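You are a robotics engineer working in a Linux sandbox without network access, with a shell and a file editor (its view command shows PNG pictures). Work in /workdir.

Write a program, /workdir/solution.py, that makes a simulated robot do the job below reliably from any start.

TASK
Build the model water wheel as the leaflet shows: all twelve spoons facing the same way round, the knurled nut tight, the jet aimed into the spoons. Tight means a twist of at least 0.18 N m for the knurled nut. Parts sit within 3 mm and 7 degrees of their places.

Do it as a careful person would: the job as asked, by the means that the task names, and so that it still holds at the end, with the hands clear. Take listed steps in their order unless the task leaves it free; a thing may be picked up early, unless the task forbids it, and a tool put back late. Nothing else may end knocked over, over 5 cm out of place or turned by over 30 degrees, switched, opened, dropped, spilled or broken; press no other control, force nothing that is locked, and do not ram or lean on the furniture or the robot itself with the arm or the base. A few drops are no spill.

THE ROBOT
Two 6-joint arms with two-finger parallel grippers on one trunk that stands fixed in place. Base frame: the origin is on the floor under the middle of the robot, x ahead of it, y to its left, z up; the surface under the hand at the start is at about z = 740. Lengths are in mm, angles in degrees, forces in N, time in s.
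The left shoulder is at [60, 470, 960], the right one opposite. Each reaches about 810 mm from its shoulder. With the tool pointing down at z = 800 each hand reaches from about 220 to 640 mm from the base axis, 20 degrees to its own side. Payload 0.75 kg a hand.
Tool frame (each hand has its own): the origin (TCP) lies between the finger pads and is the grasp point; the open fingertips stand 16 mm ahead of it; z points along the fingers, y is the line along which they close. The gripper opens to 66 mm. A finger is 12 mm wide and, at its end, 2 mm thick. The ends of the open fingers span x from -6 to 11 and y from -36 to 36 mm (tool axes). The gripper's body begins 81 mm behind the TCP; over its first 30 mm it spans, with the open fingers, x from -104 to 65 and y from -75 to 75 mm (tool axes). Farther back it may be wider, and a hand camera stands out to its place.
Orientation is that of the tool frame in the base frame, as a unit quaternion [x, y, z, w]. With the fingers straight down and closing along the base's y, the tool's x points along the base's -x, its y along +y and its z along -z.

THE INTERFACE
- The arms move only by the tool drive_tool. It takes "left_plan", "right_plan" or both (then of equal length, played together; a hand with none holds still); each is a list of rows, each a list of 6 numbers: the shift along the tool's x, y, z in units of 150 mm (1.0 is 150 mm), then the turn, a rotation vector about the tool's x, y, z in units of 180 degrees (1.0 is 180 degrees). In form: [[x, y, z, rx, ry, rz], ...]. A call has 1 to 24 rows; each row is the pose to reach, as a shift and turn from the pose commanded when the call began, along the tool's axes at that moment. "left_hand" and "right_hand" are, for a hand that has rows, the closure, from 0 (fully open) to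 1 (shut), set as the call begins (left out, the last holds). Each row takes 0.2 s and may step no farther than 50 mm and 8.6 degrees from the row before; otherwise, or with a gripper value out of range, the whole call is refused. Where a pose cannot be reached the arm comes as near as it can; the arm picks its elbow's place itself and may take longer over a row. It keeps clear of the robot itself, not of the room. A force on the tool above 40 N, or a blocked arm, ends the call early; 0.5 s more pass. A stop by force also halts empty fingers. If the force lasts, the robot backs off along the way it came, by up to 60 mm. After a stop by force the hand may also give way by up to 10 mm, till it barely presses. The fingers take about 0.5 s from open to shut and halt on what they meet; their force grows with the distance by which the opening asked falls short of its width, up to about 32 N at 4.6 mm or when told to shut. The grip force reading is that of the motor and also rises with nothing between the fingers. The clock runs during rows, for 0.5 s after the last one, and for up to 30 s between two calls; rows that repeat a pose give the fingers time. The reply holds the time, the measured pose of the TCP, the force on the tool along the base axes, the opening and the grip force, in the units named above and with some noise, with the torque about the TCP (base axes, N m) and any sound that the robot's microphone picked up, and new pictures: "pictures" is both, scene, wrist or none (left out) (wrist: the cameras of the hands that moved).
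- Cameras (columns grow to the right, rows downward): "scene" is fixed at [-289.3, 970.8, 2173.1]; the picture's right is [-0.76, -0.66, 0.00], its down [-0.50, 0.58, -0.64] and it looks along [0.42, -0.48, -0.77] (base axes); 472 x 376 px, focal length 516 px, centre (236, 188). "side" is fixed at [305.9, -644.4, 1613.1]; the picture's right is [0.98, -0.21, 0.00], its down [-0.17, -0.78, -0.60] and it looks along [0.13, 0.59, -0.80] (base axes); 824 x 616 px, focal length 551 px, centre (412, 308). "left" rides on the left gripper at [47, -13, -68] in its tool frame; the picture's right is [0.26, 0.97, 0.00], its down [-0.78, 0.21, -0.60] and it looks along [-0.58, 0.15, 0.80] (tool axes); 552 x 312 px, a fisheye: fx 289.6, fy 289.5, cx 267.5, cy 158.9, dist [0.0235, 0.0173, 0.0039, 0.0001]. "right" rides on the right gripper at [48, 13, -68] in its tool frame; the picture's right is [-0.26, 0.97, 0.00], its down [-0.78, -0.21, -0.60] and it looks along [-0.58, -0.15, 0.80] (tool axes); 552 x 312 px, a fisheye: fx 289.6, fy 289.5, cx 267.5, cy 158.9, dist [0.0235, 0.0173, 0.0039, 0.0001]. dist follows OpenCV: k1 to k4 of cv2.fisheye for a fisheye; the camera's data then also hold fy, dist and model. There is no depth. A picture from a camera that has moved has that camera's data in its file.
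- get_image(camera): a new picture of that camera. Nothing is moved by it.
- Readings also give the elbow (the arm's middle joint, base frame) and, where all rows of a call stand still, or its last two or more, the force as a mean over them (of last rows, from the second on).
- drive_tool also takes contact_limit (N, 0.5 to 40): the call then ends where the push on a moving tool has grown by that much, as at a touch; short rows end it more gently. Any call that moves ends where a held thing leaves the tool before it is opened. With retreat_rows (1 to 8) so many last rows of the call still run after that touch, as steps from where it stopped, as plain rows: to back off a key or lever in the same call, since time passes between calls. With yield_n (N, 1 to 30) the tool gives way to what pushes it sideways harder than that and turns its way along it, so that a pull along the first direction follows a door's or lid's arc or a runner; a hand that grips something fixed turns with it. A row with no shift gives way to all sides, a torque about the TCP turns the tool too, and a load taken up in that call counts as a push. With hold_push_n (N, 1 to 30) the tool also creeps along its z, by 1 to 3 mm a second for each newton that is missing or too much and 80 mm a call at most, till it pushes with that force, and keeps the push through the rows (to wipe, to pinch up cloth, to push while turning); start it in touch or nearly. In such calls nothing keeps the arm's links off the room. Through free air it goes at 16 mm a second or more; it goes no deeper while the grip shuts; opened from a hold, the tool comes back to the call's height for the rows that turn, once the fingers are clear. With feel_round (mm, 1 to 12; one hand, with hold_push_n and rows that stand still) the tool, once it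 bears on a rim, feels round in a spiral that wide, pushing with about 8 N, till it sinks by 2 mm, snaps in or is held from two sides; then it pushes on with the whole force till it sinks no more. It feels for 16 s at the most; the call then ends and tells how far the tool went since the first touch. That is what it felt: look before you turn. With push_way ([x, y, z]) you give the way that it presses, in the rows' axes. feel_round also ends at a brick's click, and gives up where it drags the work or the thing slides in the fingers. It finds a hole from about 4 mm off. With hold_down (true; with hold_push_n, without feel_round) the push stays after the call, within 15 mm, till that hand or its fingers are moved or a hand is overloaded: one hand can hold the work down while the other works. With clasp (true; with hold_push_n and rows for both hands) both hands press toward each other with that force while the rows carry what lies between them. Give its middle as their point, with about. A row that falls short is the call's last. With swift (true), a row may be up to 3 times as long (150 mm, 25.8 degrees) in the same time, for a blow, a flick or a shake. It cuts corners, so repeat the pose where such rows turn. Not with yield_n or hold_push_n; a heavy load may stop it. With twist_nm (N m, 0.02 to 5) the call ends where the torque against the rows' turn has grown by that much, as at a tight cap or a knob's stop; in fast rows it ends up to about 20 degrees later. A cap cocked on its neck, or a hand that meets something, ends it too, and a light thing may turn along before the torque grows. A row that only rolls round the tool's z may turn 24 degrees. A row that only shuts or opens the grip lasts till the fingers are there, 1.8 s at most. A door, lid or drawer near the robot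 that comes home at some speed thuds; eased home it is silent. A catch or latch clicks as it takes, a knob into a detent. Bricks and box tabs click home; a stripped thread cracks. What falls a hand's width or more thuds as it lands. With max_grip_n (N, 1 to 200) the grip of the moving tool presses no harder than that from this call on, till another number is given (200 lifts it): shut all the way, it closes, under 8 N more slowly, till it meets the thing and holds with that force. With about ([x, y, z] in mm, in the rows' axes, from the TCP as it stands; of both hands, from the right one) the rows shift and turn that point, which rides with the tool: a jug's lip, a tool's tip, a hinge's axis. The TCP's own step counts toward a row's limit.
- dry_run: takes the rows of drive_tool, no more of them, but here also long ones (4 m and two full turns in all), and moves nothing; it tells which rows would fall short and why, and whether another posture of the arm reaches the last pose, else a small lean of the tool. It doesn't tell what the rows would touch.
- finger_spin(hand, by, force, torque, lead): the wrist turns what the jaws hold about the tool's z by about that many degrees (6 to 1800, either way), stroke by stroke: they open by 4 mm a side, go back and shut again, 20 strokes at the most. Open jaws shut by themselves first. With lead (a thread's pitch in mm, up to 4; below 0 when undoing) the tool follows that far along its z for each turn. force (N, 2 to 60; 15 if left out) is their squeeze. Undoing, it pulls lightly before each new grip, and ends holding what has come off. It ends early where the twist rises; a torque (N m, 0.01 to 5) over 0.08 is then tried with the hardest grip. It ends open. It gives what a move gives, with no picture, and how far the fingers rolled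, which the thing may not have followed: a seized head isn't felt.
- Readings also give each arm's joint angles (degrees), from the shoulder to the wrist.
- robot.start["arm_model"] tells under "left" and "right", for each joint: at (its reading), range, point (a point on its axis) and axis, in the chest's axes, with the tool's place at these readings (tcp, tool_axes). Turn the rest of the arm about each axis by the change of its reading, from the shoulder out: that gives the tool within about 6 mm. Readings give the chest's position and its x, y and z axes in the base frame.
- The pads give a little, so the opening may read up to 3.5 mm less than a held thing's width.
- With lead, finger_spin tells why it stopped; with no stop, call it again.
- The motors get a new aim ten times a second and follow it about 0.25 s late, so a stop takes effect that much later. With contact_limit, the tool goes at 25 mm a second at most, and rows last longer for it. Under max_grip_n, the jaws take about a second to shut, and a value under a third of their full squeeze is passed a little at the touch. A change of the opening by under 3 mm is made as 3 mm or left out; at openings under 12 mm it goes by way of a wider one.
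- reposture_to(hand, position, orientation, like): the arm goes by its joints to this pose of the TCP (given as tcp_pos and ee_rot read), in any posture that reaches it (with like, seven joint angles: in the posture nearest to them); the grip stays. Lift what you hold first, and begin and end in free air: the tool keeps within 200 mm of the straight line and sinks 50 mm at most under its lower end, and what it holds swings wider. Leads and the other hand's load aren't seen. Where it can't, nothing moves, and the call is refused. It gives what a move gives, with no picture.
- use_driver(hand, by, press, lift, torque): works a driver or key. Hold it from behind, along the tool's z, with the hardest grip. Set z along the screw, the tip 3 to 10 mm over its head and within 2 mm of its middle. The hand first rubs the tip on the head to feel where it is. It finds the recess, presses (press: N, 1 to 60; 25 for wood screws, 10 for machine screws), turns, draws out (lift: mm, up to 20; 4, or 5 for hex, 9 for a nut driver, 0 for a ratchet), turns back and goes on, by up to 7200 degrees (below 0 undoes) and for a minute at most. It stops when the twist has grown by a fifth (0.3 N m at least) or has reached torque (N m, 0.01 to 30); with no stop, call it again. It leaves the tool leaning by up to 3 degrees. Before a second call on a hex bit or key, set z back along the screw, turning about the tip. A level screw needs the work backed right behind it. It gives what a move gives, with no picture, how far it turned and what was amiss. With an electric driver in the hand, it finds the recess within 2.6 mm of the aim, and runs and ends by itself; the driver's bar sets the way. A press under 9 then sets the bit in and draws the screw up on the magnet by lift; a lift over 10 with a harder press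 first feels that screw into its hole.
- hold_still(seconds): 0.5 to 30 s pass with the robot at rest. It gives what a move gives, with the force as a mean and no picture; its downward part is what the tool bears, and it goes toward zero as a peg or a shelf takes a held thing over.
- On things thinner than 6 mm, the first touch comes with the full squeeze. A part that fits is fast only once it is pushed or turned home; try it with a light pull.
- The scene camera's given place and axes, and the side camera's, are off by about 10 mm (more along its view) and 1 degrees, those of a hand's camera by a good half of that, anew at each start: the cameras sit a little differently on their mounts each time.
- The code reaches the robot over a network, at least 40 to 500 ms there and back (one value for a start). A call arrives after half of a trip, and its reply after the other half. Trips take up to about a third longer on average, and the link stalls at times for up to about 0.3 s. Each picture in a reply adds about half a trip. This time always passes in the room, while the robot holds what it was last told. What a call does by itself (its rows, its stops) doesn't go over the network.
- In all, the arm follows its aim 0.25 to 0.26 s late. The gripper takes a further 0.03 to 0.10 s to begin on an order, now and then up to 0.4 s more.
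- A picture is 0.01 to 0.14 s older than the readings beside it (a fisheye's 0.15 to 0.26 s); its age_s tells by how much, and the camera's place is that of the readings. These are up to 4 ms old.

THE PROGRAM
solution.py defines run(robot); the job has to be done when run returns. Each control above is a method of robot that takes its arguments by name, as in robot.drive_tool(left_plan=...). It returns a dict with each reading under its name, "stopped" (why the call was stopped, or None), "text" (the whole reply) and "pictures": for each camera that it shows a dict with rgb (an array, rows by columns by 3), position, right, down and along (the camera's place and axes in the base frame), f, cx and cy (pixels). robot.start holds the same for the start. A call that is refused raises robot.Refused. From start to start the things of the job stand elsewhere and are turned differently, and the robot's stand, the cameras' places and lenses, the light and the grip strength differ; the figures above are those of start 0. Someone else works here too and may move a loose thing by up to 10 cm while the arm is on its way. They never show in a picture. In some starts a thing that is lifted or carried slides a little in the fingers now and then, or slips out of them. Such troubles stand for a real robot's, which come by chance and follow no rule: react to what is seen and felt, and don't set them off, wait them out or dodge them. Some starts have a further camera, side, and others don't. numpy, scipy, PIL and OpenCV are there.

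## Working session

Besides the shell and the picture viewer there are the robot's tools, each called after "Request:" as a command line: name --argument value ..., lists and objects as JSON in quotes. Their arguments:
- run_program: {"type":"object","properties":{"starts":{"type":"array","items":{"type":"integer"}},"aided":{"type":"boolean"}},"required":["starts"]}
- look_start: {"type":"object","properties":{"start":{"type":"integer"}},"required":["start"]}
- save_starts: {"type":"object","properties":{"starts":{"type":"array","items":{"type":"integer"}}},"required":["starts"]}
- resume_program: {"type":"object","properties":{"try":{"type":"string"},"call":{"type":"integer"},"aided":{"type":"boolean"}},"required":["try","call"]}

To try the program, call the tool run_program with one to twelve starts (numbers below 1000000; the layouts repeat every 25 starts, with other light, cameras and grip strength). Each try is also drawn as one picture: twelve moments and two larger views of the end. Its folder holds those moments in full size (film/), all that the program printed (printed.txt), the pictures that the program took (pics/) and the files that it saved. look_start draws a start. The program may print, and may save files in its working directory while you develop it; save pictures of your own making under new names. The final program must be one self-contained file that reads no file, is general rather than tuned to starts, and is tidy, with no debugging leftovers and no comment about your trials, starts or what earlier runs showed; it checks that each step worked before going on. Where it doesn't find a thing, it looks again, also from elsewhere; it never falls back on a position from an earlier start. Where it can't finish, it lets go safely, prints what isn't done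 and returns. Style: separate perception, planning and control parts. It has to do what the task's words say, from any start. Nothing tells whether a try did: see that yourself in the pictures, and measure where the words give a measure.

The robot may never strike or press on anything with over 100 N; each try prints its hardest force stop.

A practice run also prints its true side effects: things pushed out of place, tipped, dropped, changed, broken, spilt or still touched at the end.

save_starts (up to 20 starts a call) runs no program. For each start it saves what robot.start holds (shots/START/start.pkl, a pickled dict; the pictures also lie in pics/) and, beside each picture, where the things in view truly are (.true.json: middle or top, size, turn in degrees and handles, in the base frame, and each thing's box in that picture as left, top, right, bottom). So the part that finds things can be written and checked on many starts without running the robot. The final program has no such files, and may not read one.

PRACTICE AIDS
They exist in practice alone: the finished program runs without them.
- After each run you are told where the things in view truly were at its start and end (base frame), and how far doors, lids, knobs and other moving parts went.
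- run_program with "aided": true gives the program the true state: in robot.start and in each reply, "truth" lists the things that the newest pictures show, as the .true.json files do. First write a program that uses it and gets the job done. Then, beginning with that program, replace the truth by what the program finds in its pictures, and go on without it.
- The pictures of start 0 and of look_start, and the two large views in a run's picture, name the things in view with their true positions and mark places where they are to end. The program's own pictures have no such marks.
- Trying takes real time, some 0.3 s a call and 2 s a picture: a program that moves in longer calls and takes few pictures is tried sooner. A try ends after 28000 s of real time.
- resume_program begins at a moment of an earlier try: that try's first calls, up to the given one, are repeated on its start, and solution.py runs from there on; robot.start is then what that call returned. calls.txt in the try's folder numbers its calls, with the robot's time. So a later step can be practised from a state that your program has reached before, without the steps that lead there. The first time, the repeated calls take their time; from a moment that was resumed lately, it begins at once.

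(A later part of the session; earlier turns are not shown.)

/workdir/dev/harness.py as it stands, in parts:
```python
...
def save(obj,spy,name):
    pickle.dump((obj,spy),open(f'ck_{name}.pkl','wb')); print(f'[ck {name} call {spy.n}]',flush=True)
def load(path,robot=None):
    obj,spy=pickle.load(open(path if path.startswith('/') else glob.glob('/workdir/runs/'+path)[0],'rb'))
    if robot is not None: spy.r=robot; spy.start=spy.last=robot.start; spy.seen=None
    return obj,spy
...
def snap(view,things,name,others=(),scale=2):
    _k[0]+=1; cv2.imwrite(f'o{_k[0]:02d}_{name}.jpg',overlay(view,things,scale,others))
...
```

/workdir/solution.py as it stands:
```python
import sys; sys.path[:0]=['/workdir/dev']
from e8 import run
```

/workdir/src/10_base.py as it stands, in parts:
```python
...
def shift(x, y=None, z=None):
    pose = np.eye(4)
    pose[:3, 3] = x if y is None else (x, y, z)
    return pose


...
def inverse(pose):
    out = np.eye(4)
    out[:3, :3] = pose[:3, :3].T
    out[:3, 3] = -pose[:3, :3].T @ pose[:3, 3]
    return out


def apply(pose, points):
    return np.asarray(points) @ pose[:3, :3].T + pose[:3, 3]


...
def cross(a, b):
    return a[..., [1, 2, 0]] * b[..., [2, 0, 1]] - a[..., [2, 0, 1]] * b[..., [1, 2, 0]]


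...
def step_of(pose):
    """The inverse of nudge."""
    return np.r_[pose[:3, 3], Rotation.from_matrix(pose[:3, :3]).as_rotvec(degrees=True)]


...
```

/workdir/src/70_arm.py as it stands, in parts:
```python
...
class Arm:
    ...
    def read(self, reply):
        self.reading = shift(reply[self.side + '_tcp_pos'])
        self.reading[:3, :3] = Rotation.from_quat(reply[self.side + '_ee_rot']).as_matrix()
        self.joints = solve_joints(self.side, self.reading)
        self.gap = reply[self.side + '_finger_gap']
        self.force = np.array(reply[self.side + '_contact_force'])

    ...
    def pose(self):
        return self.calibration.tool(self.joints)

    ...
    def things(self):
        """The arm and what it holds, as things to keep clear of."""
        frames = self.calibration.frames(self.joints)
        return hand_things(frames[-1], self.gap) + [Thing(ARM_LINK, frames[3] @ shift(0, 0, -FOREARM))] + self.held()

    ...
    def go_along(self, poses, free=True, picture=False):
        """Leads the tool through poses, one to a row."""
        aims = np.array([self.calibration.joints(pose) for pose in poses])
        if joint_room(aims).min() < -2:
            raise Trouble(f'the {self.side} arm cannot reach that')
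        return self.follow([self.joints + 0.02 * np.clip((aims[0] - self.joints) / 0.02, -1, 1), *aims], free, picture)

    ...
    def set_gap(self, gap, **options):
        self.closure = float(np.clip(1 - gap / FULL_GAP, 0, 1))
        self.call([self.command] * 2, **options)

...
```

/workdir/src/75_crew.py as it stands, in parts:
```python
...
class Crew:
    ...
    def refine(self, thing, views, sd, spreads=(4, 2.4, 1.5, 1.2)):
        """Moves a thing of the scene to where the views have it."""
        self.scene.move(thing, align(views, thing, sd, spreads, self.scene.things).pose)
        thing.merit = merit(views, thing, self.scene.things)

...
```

```bash
cd /workdir; cat src/75_crew.py dev/harness.py dev/lib.py dev/e2.py dev/e3.py dev/e5.py dev/e6.py dev/e8.py dev/fake.py dev/m.py; cat build.py
```

```text
# ----------------------------------------------------------------------------------------------------------------
# Control: what the two arms do with parts
# ----------------------------------------------------------------------------------------------------------------

LOOSE_SD = np.array([3, 3, 3, 6, 6, 6])
SEATED_SD = np.array([3, 3, 1, 0.5, 0.5, 3])
HELD_SD = np.array([3, 0.3, 3, 3, 6, 1.5])


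def in_tool(view):
    """The view as it lies in the frame of its own tool."""
    moved = copy.copy(view)
    moved.pose, moved.blinds = view.calibration.eye, []
    return moved


class Crew:
    """Both arms, and what they know of the scene."""

    def __init__(self, robot):
        self.arms = {side: Arm(robot, side) for side in OTHER}
        self.scene = Scene()
        self.planner = Planner(self.scene, {side: arm.calibration for side, arm in self.arms.items()})

    def other(self, arm):
        return self.arms[OTHER[arm.side]]

    def obstacles(self, arm):
        return self.scene.things + self.other(arm).things()

    def move(self, arm, pose, picture=False):
        """Goes to a pose through free air."""
        if not arm.sure:
            arm.rebase()
        goal = arm.calibration.joints(pose)
        route = plan_route(self.scene, arm, goal, self.obstacles(arm)) if joint_room(goal) > -1 else None
        if route is None:
            raise Trouble(f'the {arm.side} arm finds no free way')
        return arm.go_by(route, picture)

    def park(self, arm):
        pose = shift(330, -450 * INWARD[arm.side], 980) @ pointing(0, 0, 0)
        if np.linalg.norm((arm.pose - pose)[:3, 3]) > 30:
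            self.move(arm, pose)

    def survey(self, arm):
        views = [self.move(arm, pose, picture=True) for pose in survey_poses(arm.calibration)]
        self.park(arm)
        return views

    def inspect(self, arm, point, count, height=150):
        """Views of a point from different sides."""
        views = []
        for pose in viewpoints(self.scene, arm, point, height, count, self.obstacles(arm)):
            views.append(self.move(arm, pose, picture=True))
        return views

    def refine(self, thing, views, sd, spreads=(4, 2.4, 1.5, 1.2)):
        """Moves a thing of the scene to where the views have it."""
        self.scene.move(thing, align(views, thing, sd, spreads, self.scene.things).pose)
        thing.merit = merit(views, thing, self.scene.things)

    def check_load(self, arm, views, spreads=(5, 3, 2, 1.5)):
        views = [in_tool(view) for view in views]
        pivot = shift(PINCH - 2 * UP)
        arm.load = align(views, arm.load, HELD_SD, spreads, pivot=pivot)
        arm.load.merit = merit(views, arm.load, slack=1.5)

    def reach(self, arm, goal):
        """Brings the open fingers from their stand-off to a pose."""
        arm.go_straight(backed(goal, 0.3))
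        arm.go_straight(goal, pace=3)
        for _ in range(2):
            if np.linalg.norm(step_between(arm.pose, goal)[:3]) > 0.9:
                arm.go_straight(goal, free=False)

    def grasp(self, arm, shape, grip):
        arm.set_gap(0)
        arm.load = Thing(shape, inverse(grip.pose))

    def take(self, arm, part, grip, views):
        arm.set_gap(grip.gap)
        views = views + [self.move(arm, backed(part.pose @ grip.pose), picture=True)]
        self.refine(part, views, LOOSE_SD, (2.4, 1.5, 1.2))
        self.reach(arm, part.pose @ grip.pose)
        self.grasp(arm, part.shape, grip)
        self.scene.things.remove(part)
        self.check_load(arm, [arm.go_straight(shift(0, 0, LIFT) @ arm.pose, pace=5, picture=True)])

    def release(self, arm, gap):
        arm.set_gap(gap)
        arm.load = None
        return arm.go_straight(backed(arm.pose), pace=5, picture=True)

    def pass_over(self, giver, grip, hold):
        taker = self.other(giver)
        taker.set_gap(hold.grip.gap)
        self.check_load(giver, [self.move(giver, hold.meeting @ inverse(giver.load.pose), picture=True)])
        part = Thing(giver.load.shape, giver.pose @ giver.load.pose)
        view = self.move(taker, backed(part.pose @ hold.grip.pose), picture=True)
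        part = align([view], part, np.array([1, 1, 1, 1.5, 1.5, 1.5]), (4, 2.4, 1.5), hand_things(giver.pose, giver.gap))
        self.reach(taker, part.pose @ hold.grip.pose)
        self.grasp(taker, part.shape, hold.grip)
        self.release(giver, grip.gap)

    def seat(self, arm, base, place, views):
        """Puts what the arm holds down into a place on the base."""
        entry = seat_of(arm.load.shape).entry

        def tool(height, x=0.0, y=0.0):
            return shift(x, y, height) @ base.pose @ place @ inverse(arm.load.pose)

        def miss():
            return (arm.pose @ arm.load.pose - base.pose @ place)[:3, 3]

        def press(height, least):
            """Whether the part gets down to the least height when aimed at a lower one, if need be by circling."""
            arm.go_straight(tool(height), pace=2, free=False)
            for radius in (0.8, 1.5):
                if miss()[2] > least:
                    angles = np.linspace(0, 2 * np.pi, 13)
                    arm.go_along([tool(height, radius * np.cos(a), radius * np.sin(a)) for a in angles] + [tool(height)], False)
            return miss()[2] <= least

        own = [self.move(arm, tool(entry + HOVER), picture=True)]
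        for height in (entry + 6, None):
            self.check_load(arm, own)
            self.refine(base, views + own, SEATED_SD)
            if height:
                own.append(arm.go_straight(tool(height), pace=3, picture=True))
        arm.go_straight(tool(entry + 2), pace=2)
        if not press(entry - 4, entry - 1.7):
            return False
        for height in np.linspace(entry - 4, -2, int(entry / 9) + 2)[1:]:
            if not press(height, max(height + 3, 1.8)):
                return False
        return True
"""dev harness: counts calls, pickles checkpoints, overlays."""
from lib import *
import lib, copyreg, traceback
def _shape(name,k): return [v for v in vars(lib).values() if isinstance(v,Shape) and v.name==name][k]
def _red(sh):
    same=[v for v in vars(lib).values() if isinstance(v,Shape) and v.name==sh.name]; return _shape,(sh.name,[id(v) for v in same].index(id(sh)))
copyreg.pickle(Shape,_red)
View.blinds=[]
View.__getstate__=lambda s:{**s.__dict__,'tensors':{}}
View.__copy__=lambda s:(lambda v:(v.__dict__.update(s.__dict__),v)[1])(View.__new__(View))
class Spy:
    def __init__(s,r,n=0): s.r=r; s.start=r.start; s.n=n; s.last=r.start; s.seen=None
    def __getstate__(s): return {'n':s.n}
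    def __setstate__(s,d): s.__dict__.update(d)
    def __getattr__(s,name):
        if name.startswith('__') or name=='r': raise AttributeError(name)
        def f(**k):
            rep=getattr(s.r,name)(**k); s.n+=1; s.last=rep; s.seen=rep.get('truth') or s.seen; return rep
        return f
def save(obj,spy,name):
    pickle.dump((obj,spy),open(f'ck_{name}.pkl','wb')); print(f'[ck {name} call {spy.n}]',flush=True)
def load(path,robot=None):
    obj,spy=pickle.load(open(path if path.startswith('/') else glob.glob('/workdir/runs/'+path)[0],'rb'))
    if robot is not None: spy.r=robot; spy.start=spy.last=robot.start; spy.seen=None
    return obj,spy
_k=[0]
def snap(view,things,name,others=(),scale=2):
    _k[0]+=1; cv2.imwrite(f'o{_k[0]:02d}_{name}.jpg',overlay(view,things,scale,others))
def side_snap(spy,name,cam='side'):
    try: rep=spy.get_image(camera=cam)
    except Exception as e: return
    _k[0]+=1; cv2.imwrite(f'o{_k[0]:02d}_{name}.jpg',rep['pictures'][cam]['rgb'][...,2::-1])
def begin(robot):
    spy=Spy(robot); crew=Crew(spy)
    for a in crew.arms.values(): a.rebase()
    crew.park(crew.arms[LEFT]); views=crew.survey(crew.arms[RIGHT])+crew.survey(crew.arms[LEFT])
    crew.scene.furnish(*read_surveys(views))
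    for shape in LOOKS: crew.scene.things+=find(views,shape,crew.scene,crew.scene.things,12 if shape is SPOON else 1)
    print([(t.shape.name,round(t.merit,2)) for t in crew.scene.things[3:]])
    crew.views=views
    return crew,spy
_follow=Arm.follow
def _logged(s,aims,free=True,picture=False):
    q0=s.joints.copy(); tr=s.trims.copy(); cmds=[]; play=s.play
    def spyplay(poses,**k): cmds.extend(solve_joints(s.side,np.array(poses))); return play(poses,**k)
    s.play=spyplay
    try: out=_follow(s,aims,free,picture)
    finally: del s.play
    with open('follow.pkl','ab') as f: pickle.dump(dict(side=s.side,q0=q0,aims=np.array(aims),cmds=np.array(cmds),q1=s.joints.copy(),trims=tr,free=free,mass=0 if s.load is None else s.load.shape.mass),f)
    return out
Arm.follow=_logged
import sys,glob,pickle,time,json,os
sys.path[:0]=['/workdir/dev','/workdir']
for _f in sorted(glob.glob('/workdir/src/*.py')): exec(compile(open(_f).read(),_f,'exec'))
from mont import montage
np.set_printoptions(suppress=True,linewidth=200,precision=2)
def load_survey(s):
    f=sorted(glob.glob(f'/workdir/runs/*_start{s}/survey.pkl'))[-1]; out,mounts=pickle.load(open(f,'rb'))
    C={k:Calibration(k,m) for k,m in mounts.items()}
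    V=[View(o['picture'],C[o['side']],o['joints'],o['gap']) for o in out]
    return V,C,out
def bright(rgb,g=0.75): return (255*(rgb[...,::-1]/255.)**g).astype(np.uint8)
def overlay(v,things,scale=2,others=()):
    im=cv2.resize(bright(v.rgb),None,fx=scale,fy=scale,interpolation=cv2.INTER_CUBIC)
    for t in things:
        for p in trace_edges(v,t,others).pixels: cv2.circle(im,tuple(np.round(((p+0.5)*scale-0.5)*16).astype(int)),10,(255,255,0),-1,cv2.LINE_AA,4)
    return im
def closeup(v,things,P,half,size=400,others=(),draw=True):
    z=unit(P-v.place); x=unit(np.cross(v.pose[:3,1],z)); y=np.cross(z,x); g=np.linspace(-half,half,size)
    m=v.pixels(P+g[None,:,None]*x+g[:,None,None]*y).astype(np.float32)
    im=bright(cv2.remap(v.rgb,m,None,cv2.INTER_LANCZOS4))
    for t in things if draw else ():
        d=trace_edges(v,t,others).points-v.place; d=d*(np.linalg.norm(P-v.place)/(d@z))[:,None]
        for p in (np.c_[d@x,d@y]+half)/(2*half)*(size-1): cv2.circle(im,tuple(np.round(p*16).astype(int)),12,(255,255,0),-1,cv2.LINE_AA,4)
    return im
def mosaic(V,z=750,step=1.5,xr=(200,760),yr=(-620,620)):
    x,y=np.meshgrid(np.arange(xr[1],xr[0],-step),np.arange(yr[1],yr[0],-step),indexing='ij'); P=np.stack([x,y,0*x+z],-1); acc=0;n=0
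    for v in V:
        px=v.pixels(P); d=P-v.place; w=v.shows(px)*(-unit(d)[...,2])**6; acc=acc+sample(v.rgb,px)*w[...,None]; n=n+w
    return bright(acc/(n[...,None]+1e-9))
def load_cal(s):
    V,C,out=load_survey(s); e,P=pickle.load(open(f'/workdir/v/cal{s}.pkl','rb'))
    for k in C: C[k].errors,C[k].wood=e[k]
    for v in V: v.locate()
    W=[Thing(a,p) for a,p in zip((RACK,TRAY,STAND),P)]
    T={}
    for o in out:
        for t in o['truth']: T[(t['name'],tuple(t['centre'])) if 'spoon' in t['name'] else t['name']]=t
    return V,C,W,T
SH={k.name:k for k in(RACK,TRAY,STAND,*LOOKS)}
from harness import *
from t9 import wdesc
def lat(arm,goal):  # error of the held part in the goal's axes
    return step_between(goal,arm.pose@arm.load.pose)
def fetch(crew,spy,part,goals):
    sc=crew.scene; way=crew.planner.way_from_table(part,goals); arm=crew.arms[way.holds[0].side]
    arm.set_gap(66); p0=part.pose.copy()
    views=crew.inspect(arm,part.centre,2); crew.refine(part,views,LOOSE_SD)
    print(part.shape.name,'moved',step_between(p0,part.pose),f'merit {part.merit:.2f}')
    for v in views: snap(v,[part],'insp',sc.things,1)
    way=crew.planner.way_from_table(part,goals); print(wdesc(part.shape,way)); grip=way.holds[0].grip; arm=crew.arms[way.holds[0].side]
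    crew.take(arm,part,grip,views)
    print('gap',arm.gap,'width',grip.width,'load err',step_between(grip.pose@shift(PINCH),inverse(arm.load.pose)@shift(PINCH)),f'merit {arm.load.merit:.2f}')
    snap(in_tool(arm.view_of(spy.last)),[arm.load],'held')
    return arm,grip,way
def seat(crew,spy,arm,grip,base,locals_):
    sc=crew.scene; shape=arm.load.shape; st=seat_of(shape)
    c,b=crew.planner.seat_costs(arm.side,shape,[grip._replace(pose=inverse(arm.load.pose))],base.pose@locals_,sc.things); local=locals_[b[0]]; print('seat cost',c)
    goal=lambda h: shift(0,0,h)@base.pose@local
    tool=lambda h: goal(h)@inverse(arm.load.pose)
    def observe(v,tag):
        l0=arm.load.pose.copy(); b0=base.pose.copy(); crew.check_load(arm,[v],(2.4,1.5,1.2))
        held=Thing(shape,arm.pose@arm.load.pose); sc.things.append(held); crew.refine(base,[v],SEATED_SD); snap(v,[held,base],tag,sc.things); sc.things.remove(held)
        print(tag,'load',step_between(l0,arm.load.pose),f'{arm.load.merit:.2f}','base',step_between(b0,base.pose),f'{base.merit:.2f}','at',lat(arm,goal(0)))
    observe(crew.move(arm,tool(st.entry+HOVER),True),'hover')
    for k in range(2): observe(arm.go_straight(tool(st.entry+2),pace=3,picture=True),'near')
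    for h in [st.entry-4]+list(np.arange(st.entry-12,0,-16))+[-2]:
        arm.go_straight(tool(h),pace=2.5,free=False); e=lat(arm,goal(0)); print('  h',round(h,1),'at',e,'F',arm.force)
        if (arm.pose@arm.load.pose)[2,3]-goal(h)[2,3]>6: print('STUCK'); break
    observe(arm.look(),'down')
    part=Thing(shape,goal(0),base); v=crew.release(arm,grip.gap); sc.things.append(part); p0=part.pose.copy()
    crew.refine(part,[v],LOOSE_SD); snap(v,[part],'left',sc.things); print('after',step_between(p0,part.pose),f'{part.merit:.2f}')
    return part
def run(robot):
    crew,spy=load('010_start7/ck_survey.pkl',robot); sc=crew.scene; stand=sc.all(STAND)[0]
    for shape in (WASHER,HUB):
        st=seat_of(shape)
        arm=crew.arms[RIGHT]; arm.set_gap(66); p0=stand.pose.copy(); crew.refine(stand,crew.inspect(arm,apply(stand.pose,[0,0,60]),2,160),SEATED_SD); print('stand',step_between(p0,stand.pose),stand.merit)
        arm,grip,way=fetch(crew,spy,sc.all(shape)[0],stand.pose@st.poses)
        seat(crew,spy,arm,grip,stand,st.poses); side_snap(spy,'side')
    crew.park(arm); save(crew,spy,'hub')
from e2 import *
def free_slots(sc):
    hub=sc.all(HUB)[0]; P=seat_of(SPOON).poses
    return P[[all(np.linalg.norm((hub.pose@p)[:3,3]-t.place)>8 for t in sc.all(SPOON) if t.base is hub) for p in P]]
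def insert(crew,spy,arm,grip):
    sc=crew.scene; base=sc.all(HUB)[0]; shape=SPOON; st=seat_of(shape); locals_=free_slots(sc)
    c,b=crew.planner.seat_costs(arm.side,shape,[grip],base.pose@locals_,sc.things); local=locals_[b[0]]; print('seat cost',c)
    goal=lambda h: shift(0,0,h)@base.pose@local
    tool=lambda h: goal(h)@inverse(arm.load.pose)
    def observe(v,tag):
        l0=arm.load.pose.copy(); b0=base.pose.copy(); crew.check_load(arm,[v],(2.4,1.5,1.2))
        held=Thing(shape,arm.pose@arm.load.pose); sc.things.append(held); crew.refine(base,[v],SEATED_SD); snap(v,[held,base],tag,sc.things); sc.things.remove(held)
        print(tag,'load',step_between(l0,arm.load.pose),f'{arm.load.merit:.2f}','base',step_between(b0,base.pose),f'{base.merit:.2f}','at',lat(arm,goal(0)))
    observe(crew.move(arm,tool(st.entry+HOVER),True),'hover')
    for k in range(3): observe(arm.go_straight(tool(st.entry+2.5),pace=3,picture=True),'near')
    save((crew,grip,local),spy,'near%d'%len(locals_))
    for h in [st.entry-1,st.entry-5,5,-2]:
        arm.go_straight(tool(h),pace=1.5,free=False); e=lat(arm,goal(0)); print('  h',round(h,1),'at',e,'F',arm.force)
        if e[2]-h>6: print('STUCK'); break
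    observe(arm.look(),'down')
    part=Thing(shape,goal(0),base); v=crew.release(arm,grip.gap); sc.things.append(part); p0=part.pose.copy()
    crew.refine(part,[v],LOOSE_SD); snap(v,[part],'left',sc.things); print('after',step_between(p0,part.pose),f'{part.merit:.2f}')
def run(robot):
    crew,spy=load('012_start7/ck_hub.pkl',robot); sc=crew.scene; hub=sc.all(HUB)[0]
    for where in ((380,151),(426,252)):
        part=min(sc.all(SPOON),key=lambda t:np.linalg.norm(t.centre[:2]-where))
        arm,grip,way=fetch(crew,spy,part,hub.pose@free_slots(sc))
        for hold in way.holds[1:]:
            crew.pass_over(arm,grip,hold); side_snap(spy,'pass'); crew.park(arm); arm,grip=crew.other(arm),hold.grip
            v=arm.look(); crew.check_load(arm,[v]); snap(in_tool(v),[arm.load],'passed')
            print('gap',arm.gap,'load err',step_between(grip.pose@shift(PINCH),inverse(arm.load.pose)@shift(PINCH)),f'merit {arm.load.merit:.2f}')
        insert(crew,spy,arm,grip); side_snap(spy,'side'); crew.park(arm)
    save(crew,spy,'two')
from e3 import *
def seat2(crew,spy,arm,grip,base,locals_,off=(0,0),release=True):
    sc=crew.scene; shape=arm.load.shape; st=seat_of(shape)
    c,b=crew.planner.seat_costs(arm.side,shape,[grip],base.pose@locals_,sc.things); local=locals_[b[0]]; print('seat cost',c)
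    goal=lambda h,x=0,y=0: shift(x,y,h)@base.pose@local
    tool=lambda *a: goal(*a)@inverse(arm.load.pose)
    def at(): 
        p=arm.pose@arm.load.pose; return np.r_[p[:3,3]-goal(0)[:3,3],step_between(goal(0),p)[3:]]
    def observe(v,tag):
        l0=arm.load.pose.copy(); b0=base.pose.copy(); crew.check_load(arm,[v],(2.4,1.5,1.2))
        held=Thing(shape,arm.pose@arm.load.pose); sc.things.append(held); crew.refine(base,[v],SEATED_SD); snap(v,[held,base],tag,sc.things); sc.things.remove(held)
        print(tag,'load',step_between(l0,arm.load.pose),f'{arm.load.merit:.2f}','base',step_between(b0,base.pose),f'{base.merit:.2f}','at',at())
    observe(crew.move(arm,tool(st.entry+HOVER),True),'hover')
    observe(arm.go_straight(tool(st.entry+2.5),pace=3,picture=True),'near')
    arm.go_straight(tool(st.entry+2.5,*off),pace=3)
    arm.go_straight(tool(st.entry-3,*off),pace=1.5,free=False); print('  down',at(),arm.force)
    for r in (0.7,1.4,2.1,2.8):
        if at()[2]<st.entry-1.5: break
        arm.go_along([tool(st.entry-3,off[0]+r*np.cos(a),off[1]+r*np.sin(a)) for a in np.linspace(0,2*np.pi,17)]+[tool(st.entry-3,*off)],free=False); print('  circle',r,at(),arm.force)
    for h in list(np.arange(st.entry-8,0,-12))+[-2]:
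        arm.go_straight(tool(h),pace=2,free=False); print('  h',round(h,1),'at',at(),'F',arm.force)
        if at()[2]-h>6: print('STUCK'); break
    observe(arm.look(),'down')
    if not release: return
    part=Thing(shape,goal(0),base); v=crew.release(arm,grip.gap); sc.things.append(part); p0=part.pose.copy()
    crew.refine(part,[v],LOOSE_SD); snap(v,[part],'left',sc.things); print('after',step_between(p0,part.pose),f'{part.merit:.2f}')
def run(robot):
    crew,spy=load('013_start7/ck_two.pkl',robot); sc=crew.scene; hub=sc.all(HUB)[0]
    arm,grip,way=fetch(crew,spy,sc.all(COVER)[0],hub.pose@seat_of(COVER).poses)
    seat2(crew,spy,arm,grip,hub,seat_of(COVER).poses,(1.5,0)); save(crew,spy,'cover')
    arm,grip,way=fetch(crew,spy,sc.all(NUT)[0],hub.pose@seat_of(NUT).poses)
    seat2(crew,spy,arm,grip,hub,seat_of(NUT).poses,(0,1.5),False); save((crew,grip),spy,'nut')
from e5 import *
def run(robot):
    crew,spy=load('015_start7/ck_cover.pkl',robot); sc=crew.scene; hub=sc.all(HUB)[0]; R=crew.arms[RIGHT]; L=crew.arms[LEFT]
    R.set_gap(66); V=crew.inspect(R,apply(hub.pose,[0,0,40]),2,140); crew.refine(hub,V,SEATED_SD)
    places=seat_of(NUT).poses
    arm,grip,way=fetch(crew,spy,sc.all(NUT)[0],hub.pose@places)
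    c,b=crew.planner.seat_costs(arm.side,NUT,[grip],hub.pose@places,sc.things)
    print('seated',crew.seat(arm,hub,places[b[0]],V))
    H=lambda: apply(inverse(hub.pose),(R.pose@R.load.pose)[:3,3])-[0,0,6]
    p0=R.pose; print(H())
    for d in (3,6,9,12):
        R.go_straight(shift(0,0,-d)@p0,pace=1.5,free=False); print(d,H(),R.force)
        if R.pose[2,3]-(p0[2,3]-d)>3.5: break
    nut=Thing(NUT,R.pose@R.load.pose,hub); nut.pose=hub.pose@shift(0,0,H()[2]+6)
    v=crew.release(R,grip.gap); sc.things.append(nut); crew.refine(nut,[v],LOOSE_SD); print('nut',step_between(hub.pose,nut.pose)-[0,0,6,0,0,0],nut.merit)
    crew.park(R); L.set_gap(66)
    V=crew.inspect(L,apply(hub.pose,[0,0,40]),3,140); crew.refine(hub,V,SEATED_SD); crew.refine(nut,V,LOOSE_SD); print('nut',step_between(hub.pose,nut.pose)-[0,0,6,0,0,0],nut.merit)
    sp=min([t for t in sc.all(SPOON) if t.base is hub],key=lambda t:np.linalg.norm(t.centre-SHOULDERS[LEFT]))
    g=pinches(shift(32,0,0)@rx(180),6.1,[-45],[1.0]); g=[k for k in g if k.pose[0,0]<0][0]
    L.set_gap(14); crew.move(L,backed(sp.pose@g.pose)); crew.reach(L,sp.pose@g.pose); L.set_gap(0); print('left gap',L.gap)
    save(crew,spy,'held')
from e5 import *
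def run(robot):
    crew,spy=load('018_start7/ck_held.pkl',robot); sc=crew.scene; hub=sc.all(HUB)[0]; R=crew.arms[RIGHT]; L=crew.arms[LEFT]; nut=sc.all(NUT)[0]
    R.set_gap(66); V=crew.inspect(R,nut.place+[0,-25,0],2,130)
    for v in V: v.blinds=L.things()
    crew.refine(hub,V,SEATED_SD); h=46.3
    centre=lambda: apply(hub.pose,[0,0,h+6])
    grip,hd=crew.planner.stroke(RIGHT,centre(),pinches(rx(180),44.8,range(0,41,10),(2.0,)),L.things()); print(hd[[0,-1]],grip.pose[:3,2])
    tool=lambda a,dz=0: shift(centre()+UP*dz)@rz(a)@grip.pose
    R.set_gap(54); crew.move(R,backed(tool(hd[0]))); crew.reach(R,tool(hd[0])); total=0
    for k in range(9):
        R.set_gap(0,max_grip_n=10); g=spy.last['right_gripper_force']; z0=R.pose[2,3]; l0=L.pose; line=''
        for part in np.array_split(hd[1:],3):
            R.go_along([tool(a,-1.5) for a in part],False); L.read(spy.last); T=np.array(spy.last['right_ft_torque'])
            line+=f" [lag {step_of(tool(part[-1])@inverse(R.pose))[5]:.1f} Tz {T[2]:.2f} L {np.linalg.norm((L.pose-l0)[:3,3]):.1f}]"
        dz=R.pose[2,3]-z0; gap=R.gap; R.set_gap(54); total+=hd[0]-hd[-1]
        v=R.go_along([tool(a) for a in hd[::-1]],picture=True); v.blinds=L.things()
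        nut.pose=hub.pose@shift(0,0,h+6); crew.refine(nut,[v],np.array([.4,.4,2,1,1,1])); h=apply(inverse(hub.pose),nut.place)[2]-6; snap(v,[nut,hub],'turn',sc.things)
        print(k,total,f'grip {g} gap {gap} dz {dz:.1f} h {h:.1f} m {nut.merit:.2f}',line,spy.last['text'].count('click'))
        if k%3==2: save((crew,grip,hd,h),spy,f'turn{k}')
"""A crude stand-in for the robot, to catch coding slips before a real try: perfect arm, grey pictures."""
from harness import *
class Fake:
    def __init__(s,crew):
        s.crew=crew; s.cmd={k:a.command.copy() for k,a in crew.arms.items()}; s.pose={k:a.reading.copy() for k,a in crew.arms.items()}; s.gap={k:a.gap for k,a in crew.arms.items()}
        v=crew.views[0]; s.pic=dict(rgb=np.full((312,552,3),100,np.uint8),f=v.focal[0],fy=v.focal[1],cx=v.middle[0],cy=v.middle[1],dist=v.lens); s.start=s.rep()
    def rep(s):
        r=dict(stopped=None,text='',clock=0,pictures={k:s.pic for k in('left','right','side')})
        for k,p in s.pose.items(): r.update({k+'_tcp_pos':p[:3,3],k+'_ee_rot':Rotation.from_matrix(p[:3,:3]).as_quat(),k+'_finger_gap':s.gap[k],k+'_contact_force':[0,0,0],k+'_ft_torque':[0,0,0],k+'_gripper_force':0})
        return r
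    def drive_tool(s,**k):
        for side in s.cmd:
            if side+'_plan' in k:
                s.cmd[side]=s.cmd[side]@nudge(np.array(k[side+'_plan'][-1])*ROW_UNITS); q=solve_joints(side,s.cmd[side])
                s.pose[side]=tool_pose(side,q+s.crew.arms[side].band(q)[0]); s.gap[side]=66*(1-k[side+'_hand'])
        return s.rep()
    def get_image(s,camera): return dict(pictures={camera:s.pic})
    def __getattr__(s,n): return lambda **k: s.rep()
if __name__=='__main__':
    import importlib,harness; os.makedirs('/tmp/fake',exist_ok=True); os.chdir('/tmp/fake'); real=harness.load
    def fload(path,robot=None):
        obj,spy=real(path); f=Fake(obj[0] if isinstance(obj,tuple) else getattr(obj,'crew',obj)); spy.r=f; spy.start=spy.last=f.start; spy.seen=None; return obj,spy
    harness.load=fload; importlib.import_module(sys.argv[1]).run(None)
import sys,glob,cv2,numpy as np
# usage: m.py run pattern[,pattern] cols width
fs=sorted(sum([glob.glob(f'/workdir/runs/{sys.argv[1]}*/{p}') for p in sys.argv[2].split(',')],[])); cols=int(sys.argv[3]); w=int(sys.argv[4]); ims=[]
for f in fs:
    im=cv2.imread(f); im=cv2.resize(im,(w,int(w*im.shape[0]/im.shape[1])),interpolation=cv2.INTER_AREA); cv2.putText(im,f.split('/')[-1][:-4],(3,14),0,.5,(0,0,255),1); ims.append(im)
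h=max(i.shape[0] for i in ims); ims=[np.pad(i,((0,h-i.shape[0]),(0,0),(0,0))) for i in ims]; ims+=[0*ims[0]]*(-len(ims)%cols)
cv2.imwrite('/workdir/v/a.png',np.vstack([np.hstack(ims[k:k+cols]) for k in range(0,len(ims),cols)]))
import glob,sys
parts=[open(f).read().strip('\n') for f in sorted(glob.glob('/workdir/src/*.py'))]
open('/workdir/'+(sys.argv[1] if len(sys.argv)>1 else 'solution.py'),'w').write('\n\n\n'.join(parts)+'\n')
```

```bash
cd /workdir; cat > dev/e9.py <<'EOF'
from e5 import *
def run(robot):
    (crew,grip,hd,h),spy=load('019_start7/ck_turn8.pkl',robot); sc=crew.scene; hub=sc.all(HUB)[0]; R=crew.arms[RIGHT]; L=crew.arms[LEFT]; nut=sc.all(NUT)[0]
    print('lean',grip.pose[:3,2],'hub',hub.place, 'joints',R.joints)
    centre=lambda: apply(hub.pose,[0,0,h+6])
    tool=lambda a,dz=0: shift(centre()+UP*dz)@rz(a)@grip.pose
    total=0; stops=0
    for k in range(9):
        force=[10,10,6,16,32][min(stops,4)]
        R.set_gap(0,max_grip_n=force); g=spy.last['right_gripper_force']; z0=R.pose[2,3]; l0=L.pose; line=''; top=0
        for part in np.array_split(hd[1:],6):
            R.go_along([tool(a,-1.0) for a in part],False); L.read(spy.last); T=np.array(spy.last['right_ft_torque']); top=max(top,abs(T[2]))
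            TL=np.array(spy.last['left_ft_torque'])+np.cross((L.pose[:3,3]-centre())/1000,L.force)
            line+=f"\n    [lag {step_of(tool(part[-1])@inverse(R.pose))[5]:.1f} T {T} F {R.force} L {(L.pose-l0)[:3,3]} TL {TL[2]:.2f}] {spy.last.get('sound','')} {'CRACK' if 'crack' in spy.last['text'] else ''}"
        dz=R.pose[2,3]-z0; gap=R.gap; R.set_gap(54); total+=hd[0]-hd[-1]
        v=R.go_along([tool(a) for a in hd[::-1]],picture=True); v.blinds=L.things()
        nut.pose=hub.pose@shift(0,0,h+6); crew.refine(nut,[v],np.array([.4,.4,2,1,1,1])); h=apply(inverse(hub.pose),nut.place)[2]-6; snap(v,[nut,hub],'turn',sc.things)
        print(k,total,f'force {force} grip {g} gap {gap} dz {dz:.1f} h {h:.1f} m {nut.merit:.2f}',line)
        save((crew,grip,hd,h),spy,f'turn{k}')
        if top>0.15 or stops: stops+=1
        if stops>4: break
    print(spy.last['text'])
EOF
sed -i 's/from e8/from e9/' solution.py; cat solution.py; export OMP_NUM_THREADS=1 OPENBLAS_NUM_THREADS=1; cd dev; python3 fake.py e9 | tail -5
```

```text
import sys; sys.path[:0]=['/workdir/dev']
from e9 import run
    [lag -0.0 T [0 0 0] F [0 0 0] L [0. 0. 0.] TL 0.00]  
    [lag 0.0 T [0 0 0] F [0 0 0] L [0. 0. 0.] TL 0.00]  
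    [lag 0.0 T [0 0 0] F [0 0 0] L [0. 0. 0.] TL 0.00]  
[ck turn8 call 389]
```

Request:
resume_program --try "019_start7" --call 299

```text
start 7: the program crashed; ended at 975 s after 77 calls; force stops 0; side effects: sw spoon5 is still touched; sw nut is still touched; picture: runs/020_start7/film.png
truly, at the start (base frame, mm): wheel stand middle [467.0, -48.0, 793.0], turned -87.0 degrees; brass spoon middle [371.0, 361.0, 764.0], turned 2.0 degrees; brass spoon middle [372.0, 320.0, 764.0], turned 0.0 degrees; brass spoon middle [417.0, 325.0, 756.0], turned 87.0 degrees; brass spoon middle [415.0, 260.0, 756.0], turned -34.0 degrees; brass spoon middle [372.0, 200.0, 764.0], turned 0.0 degrees; brass spoon middle [372.0, 160.0, 764.0], turned 0.0 degrees; brass spoon middle [506.0, 372.0, 764.0], turned 57.0 degrees; brass spoon middle [364.0, 402.0, 746.0], turned 173.0 degrees; brass spoon middle [309.0, 331.0, 754.0], turned -61.0 degrees; brass spoon middle [502.0, 240.0, 764.0], turned 0.0 degrees; brass spoon middle [502.0, 200.0, 764.0], turned 0.0 degrees; brass spoon middle [311.0, 225.0, 754.0], turned 165.0 degrees; thrust washer middle [303.0, -376.0, 753.0], turned -153.0 degrees; wooden hub middle [520.0, -295.0, 784.0], turned -90.0 degrees; cover plate middle [367.0, -278.0, 758.0], turned -90.0 degrees
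truly, at the end (base frame, mm): wheel stand middle [454.0, -62.0, 793.0], turned -88.0 degrees; brass spoon middle [371.0, 360.0, 764.0], turned 2.0 degrees; brass spoon middle [372.0, 320.0, 764.0], turned 0.0 degrees; brass spoon middle [417.0, 325.0, 756.0], turned 87.0 degrees; brass spoon middle [381.0, -55.0, 796.0], turned 173.0 degrees; brass spoon middle [372.0, 200.0, 764.0], turned 0.0 degrees; brass spoon middle [392.0, -22.0, 796.0], turned 148.0 degrees; brass spoon middle [506.0, 372.0, 764.0], turned 57.0 degrees; brass spoon middle [364.0, 402.0, 746.0], turned 173.0 degrees; brass spoon middle [309.0, 331.0, 754.0], turned -61.0 degrees; brass spoon middle [502.0, 240.0, 764.0], turned 0.0 degrees; brass spoon middle [502.0, 200.0, 764.0], turned 0.0 degrees; brass spoon middle [311.0, 225.0, 754.0], turned 166.0 degrees; wooden hub middle [453.0, -62.0, 817.0], turned -64.0 degrees; cover plate middle [454.0, -61.0, 812.0], turned 23.0 degrees; belt pulley middle [670.0, -436.0, 749.0], turned 54.0 degrees
] F [ 4.7  1.9 -1. ] L [-3.17 -2.66  0.54] TL 0.01]  
[ck turn5 call 359]
6 805 force 6 grip 4.2 gap 43.9 dz -1.2 h 36.0 m 0.36 
    [lag -0.2 T [ 0.05 -0.1  -0.02] F [-7.5 -7.4 -0.1] L [ 0.3   0.11 -0.01] TL 0.04]  
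    [lag -0.7 T [ 0.11 -0.11  0.11] F [-4.5 -3.1 -0.5] L [ 0.7  -0.1   0.01] TL -0.06]  
    [lag -0.2 T [ 0.16 -0.19  0.  ] F [ 1.   1.5 -1. ] L [-0.32 -0.88  0.22] TL -0.02]  
    [lag -0.8 T [ 0.12 -0.08  0.15] F [-3.4 -1.7  0. ] L [-0.52 -0.9   0.12] TL -0.23]  
    [lag -0.2 T [ 0.07 -0.03  0.11] F [5.1 3.6 0.5] L [-0.53 -0.87  0.13] TL -0.11]  
    [lag 0.2 T [-0.03  0.03  0.04] F [3.8 1.9 0. ] L [-0.62 -0.97  0.12] TL -0.01]  
[ck turn6 call 369]
Traceback (most recent call last):
  File "/workdir/dev/e9.py", line 12, in run
    R.go_along([tool(a,-1.0) for a in part],False); L.read(spy.last); T=np.array(spy.last['right_ft_torque']); top=max(top,abs(T[2]))
    ~~~~~~~~~~^^^^^^^^^^^^^^^^^^^^^^^^^^^^^^^^^^^^
  File "/workdir/src/70_arm.py", line 114, in go_along
    return self.follow([self.joints + 0.02 * np.clip((aims[0] - self.joints) / 0.02, -1, 1), *aims], free, picture)
           ~~~~~~~~~~~^^^^^^^^^^^^^^^^^^^^^^^^^^^^^^^^^^^^^^^^^^^^^^^^^^^^^^^^^^^^^^^^^^^^^^^^^^^^^^^^^^^^^^^^^^^^^
  File "/workdir/dev/harness.py", line 47, in _logged
    try: out=_follow(s,aims,free,picture)
             ~~~~~~~^^^^^^^^^^^^^^^^^^^^^
  File "/workdir/src/70_arm.py", line 90, in follow
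    reply = self.play([tool_pose(self.side, joints) for joints in commands], pictures='wrist' if picture else 'none')
  File "/workdir/dev/harness.py", line 45, in spyplay
    def spyplay(poses,**k): cmds.extend(solve_joints(s.side,np.array(poses))); return play(poses,**k)
                                                                                      ~~~~^^^^^^^^^^^
  File "/workdir/src/70_arm.py", line 69, in play
    return self.call(np.array_split(rows, -(-len(rows) // MOST_ROWS))[-1], **options)
           ~~~~~~~~~^^^^^^^^^^^^^^^^^^^^^^^^^^^^^^^^^^^^^^^^^^^^^^^^^^^^^^^^^^^^^^^^^
  File "/workdir/src/70_arm.py", line 78, in call
    raise Trouble(f'the {self.side} arm was stopped: {reply["stopped"]}')
lib.Trouble: the right arm was stopped: stopped in row 5 (right hand): the held thing left the tool; the commanded pose is now the measured one
```

```bash
cd /workdir; cat runs/020_start7/printed.txt | head -62; python3 dev/m.py 020 'o*.jpg' 3 500
```

```text
lean [ 0.17 -0.   -0.98] hub [471.79 -58.34 781.05] joints [ 41.49  56.21  41.01  13.78  82.18 -86.16]
0 115 force 10 grip 9.4 gap 47.0 dz -0.8 h 40.4 m 0.94 
    [lag 0.1 T [ 0.09 -0.12 -0.01] F [-4.8 -4.3 -0.3] L [-0.2  -0.25  0.16] TL -0.09]  
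    [lag -0.0 T [-0.05  0.27  0.03] F [ 2.6  2.9 -0.4] L [-0.2  -0.25  0.16] TL 0.02]  
    [lag -0.1 T [-0.07 -0.02  0.02] F [2.4 2.5 0.5] L [-0.1  -0.25  0.06] TL -0.04]  
    [lag -0.1 T [ 0.07 -0.15 -0.02] F [-4.3 -2.7  0.6] L [-0.1  -0.25  0.06] TL -0.01]  
    [lag -0.1 T [-0.07  0.11  0.  ] F [ 3.8  3.8 -0.2] L [-0.1  -0.15  0.05] TL 0.02]  
    [lag -0.1 T [-0.01 -0.05 -0.02] F [2.  3.1 1.1] L [ 0.01 -0.16  0.15] TL -0.02]  
[ck turn0 call 309]
1 230 force 10 grip 8.0 gap 43.4 dz -0.2 h 39.1 m 0.89 
    [lag 0.1 T [ 0.1   0.01 -0.02] F [ 0.5  1.1 -0.1] L [-0.32 -0.27  0.02] TL 0.03]  
    [lag 0.1 T [0.11 0.13 0.02] F [1.2 1.  0.3] L [-0.32 -0.27  0.02] TL 0.03]  
    [lag 0.1 T [ 0.   -0.06 -0.04] F [2.5 3.5 0.1] L [-0.32 -0.27  0.02] TL -0.01]  
    [lag -0.2 T [-0.02  0.    0.02] F [ 2.5  3.7 -0.9] L [-0.32 -0.17  0.02] TL -0.01]  
    [lag -0.1 T [-0.13  0.12  0.02] F [ 3.8  2.6 -1. ] L [-0.32 -0.06 -0.09] TL -0.11]  
    [lag -0.1 T [ 0.17 -0.15  0.05] F [-1.7 -1.6 -0.6] L [-0.21 -0.09 -0.1 ] TL -0.03]  
[ck turn1 call 319]
2 345 force 10 grip 9.7 gap 47.0 dz -1.1 h 37.9 m 0.90 
    [lag -0.1 T [ 0.13 -0.15  0.  ] F [-4.6 -3.2 -2.3] L [-0.1   0.01 -0.11] TL -0.06]  
    [lag -0.0 T [ 0.14 -0.1  -0.04] F [-3.4 -2.8  0.5] L [-0.11  0.14 -0.32] TL 0.02]  
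    [lag -0.1 T [ 0.12  0.05 -0.03] F [ 2.8  2.  -0.3] L [-0.01  0.25 -0.42] TL 0.09]  
    [lag -0.3 T [ 0.09 -0.2   0.02] F [1.7 1.8 0.2] L [-0.01  0.36 -0.53] TL 0.02]  
    [lag -0.1 T [ 0.01 -0.05  0.01] F [ 2.8  2.1 -0.4] L [-0.    0.33 -0.53] TL -0.02]  
    [lag -0.1 T [-0.24  0.08 -0.04] F [6.1 6.4 3. ] L [-0.01  0.55 -0.84] TL -0.00]  
[ck turn2 call 329]
3 460 force 10 grip 9.1 gap 43.4 dz -0.2 h 38.3 m 0.95 
    [lag 0.1 T [ 0.14 -0.03 -0.04] F [-3.6 -3.4 -0.4] L [-0.2  -0.41  0.11] TL 0.02]  
    [lag -0.1 T [-0.06  0.35  0.06] F [4.  2.6 3.7] L [-0.1 -0.2  0. ] TL -0.01]  
    [lag -0.1 T [ 0.06 -0.15  0.05] F [-1.8 -2.  -0.3] L [-0.1 -0.2  0. ] TL -0.02]  
    [lag -0.0 T [ 0.07 -0.27 -0.01] F [-2.9 -2.6  0.1] L [ 0.1  0.  -0.1] TL -0.02]  
    [lag -0.1 T [ 0.19 -0.03 -0.01] F [-1.9 -2.1  1. ] L [ 0.2  0.1 -0.1] TL -0.02]  
    [lag -0.8 T [-0.18  0.14  0.13] F [3.2 2.7 4.8] L [ 0.92  0.37 -0.2 ] TL -0.21]  
[ck turn3 call 339]
4 575 force 10 grip 9.8 gap 43.7 dz -2.8 h 38.1 m 0.99 
    [lag 0.1 T [-0.01 -0.06  0.02] F [ 0.5  0.4 -0.4] L [-0.1  -0.31  0.12] TL -0.03]  
    [lag -1.2 T [0.06 0.05 0.36] F [-3.6 -3.6  1.5] L [ 0.51  0.53 -0.03] TL -0.34]  
    [lag -1.3 T [-0.09  0.38  0.43] F [-11.8 -13.4   4.9] L [ 1.24  1.6  -0.16] TL -0.30]  
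    [lag -1.2 T [ 0.09 -0.02  0.33] F [ 0.2 -1.   0.2] L [0.83 1.09 0.07] TL -0.32]  
    [lag -1.3 T [-0.26  0.27  0.36] F [-8.  -8.6  4.4] L [ 1.44  1.59 -0.04] TL -0.34]  
    [lag -0.3 T [-0.18  0.09  0.04] F [ 0.3  1.3 -0.9] L [ 0.92  1.24 -0.06] TL -0.07]  
[ck turn4 call 349]
5 690 force 10 grip 9.5 gap 43.9 dz -0.5 h 38.3 m 0.44 
    [lag -0.3 T [ 0.02 -0.04  0.06] F [2.8 4.9 0.3] L [-0.51 -0.72  0.21] TL 0.03]  
    [lag -1.4 T [0.   0.16 0.38] F [ 4.   4.3 -0.5] L [ 0.  -0.1  0.1] TL -0.36]  
    [lag -0.5 T [-0.12  0.12  0.16] F [2.7 2.7 1.1] L [-0.92 -1.09  0.32] TL -0.14]  
    [lag -1.3 T [-0.03 -0.12  0.3 ] F [-2.7 -2.5  0.5] L [-1.13 -1.31  0.14] TL -0.35]  
    [lag -0.6 T [-0.01 -0.16  0.2 ] F [8.1 7.6 0.5] L [-1.63 -1.71  0.23] TL -0.13]  
    [lag 0.2 T [-0.07  0.07  0.04] F [ 4.7  1.9 -1. ] L [-3.17 -2.66  0.54] TL 0.01]  
[ck turn5 call 359]
6 805 force 6 grip 4.2 gap 43.9 dz -1.2 h 36.0 m 0.36 
    [lag -0.2 T [ 0.05 -0.1  -0.02] F [-7.5 -7.4 -0.1] L [ 0.3   0.11 -0.01] TL 0.04]  
    [lag -0.7 T [ 0.11 -0.11  0.11] F [-4.5 -3.1 -0.5] L [ 0.7  -0.1   0.01] TL -0.06]  
    [lag -0.2 T [ 0.16 -0.19  0.  ] F [ 1.   1.5 -1. ] L [-0.32 -0.88  0.22] TL -0.02]  
    [lag -0.8 T [ 0.12 -0.08  0.15] F [-3.4 -1.7  0. ] L [-0.52 -0.9   0.12] TL -0.23]  
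    [lag -0.2 T [ 0.07 -0.03  0.11] F [5.1 3.6 0.5] L [-0.53 -0.87  0.13] TL -0.11]  
    [lag 0.2 T [-0.03  0.03  0.04] F [3.8 1.9 0. ] L [-0.62 -0.97  0.12] TL -0.01]  
[ck turn6 call 369]
Traceback (most recent call last):
```

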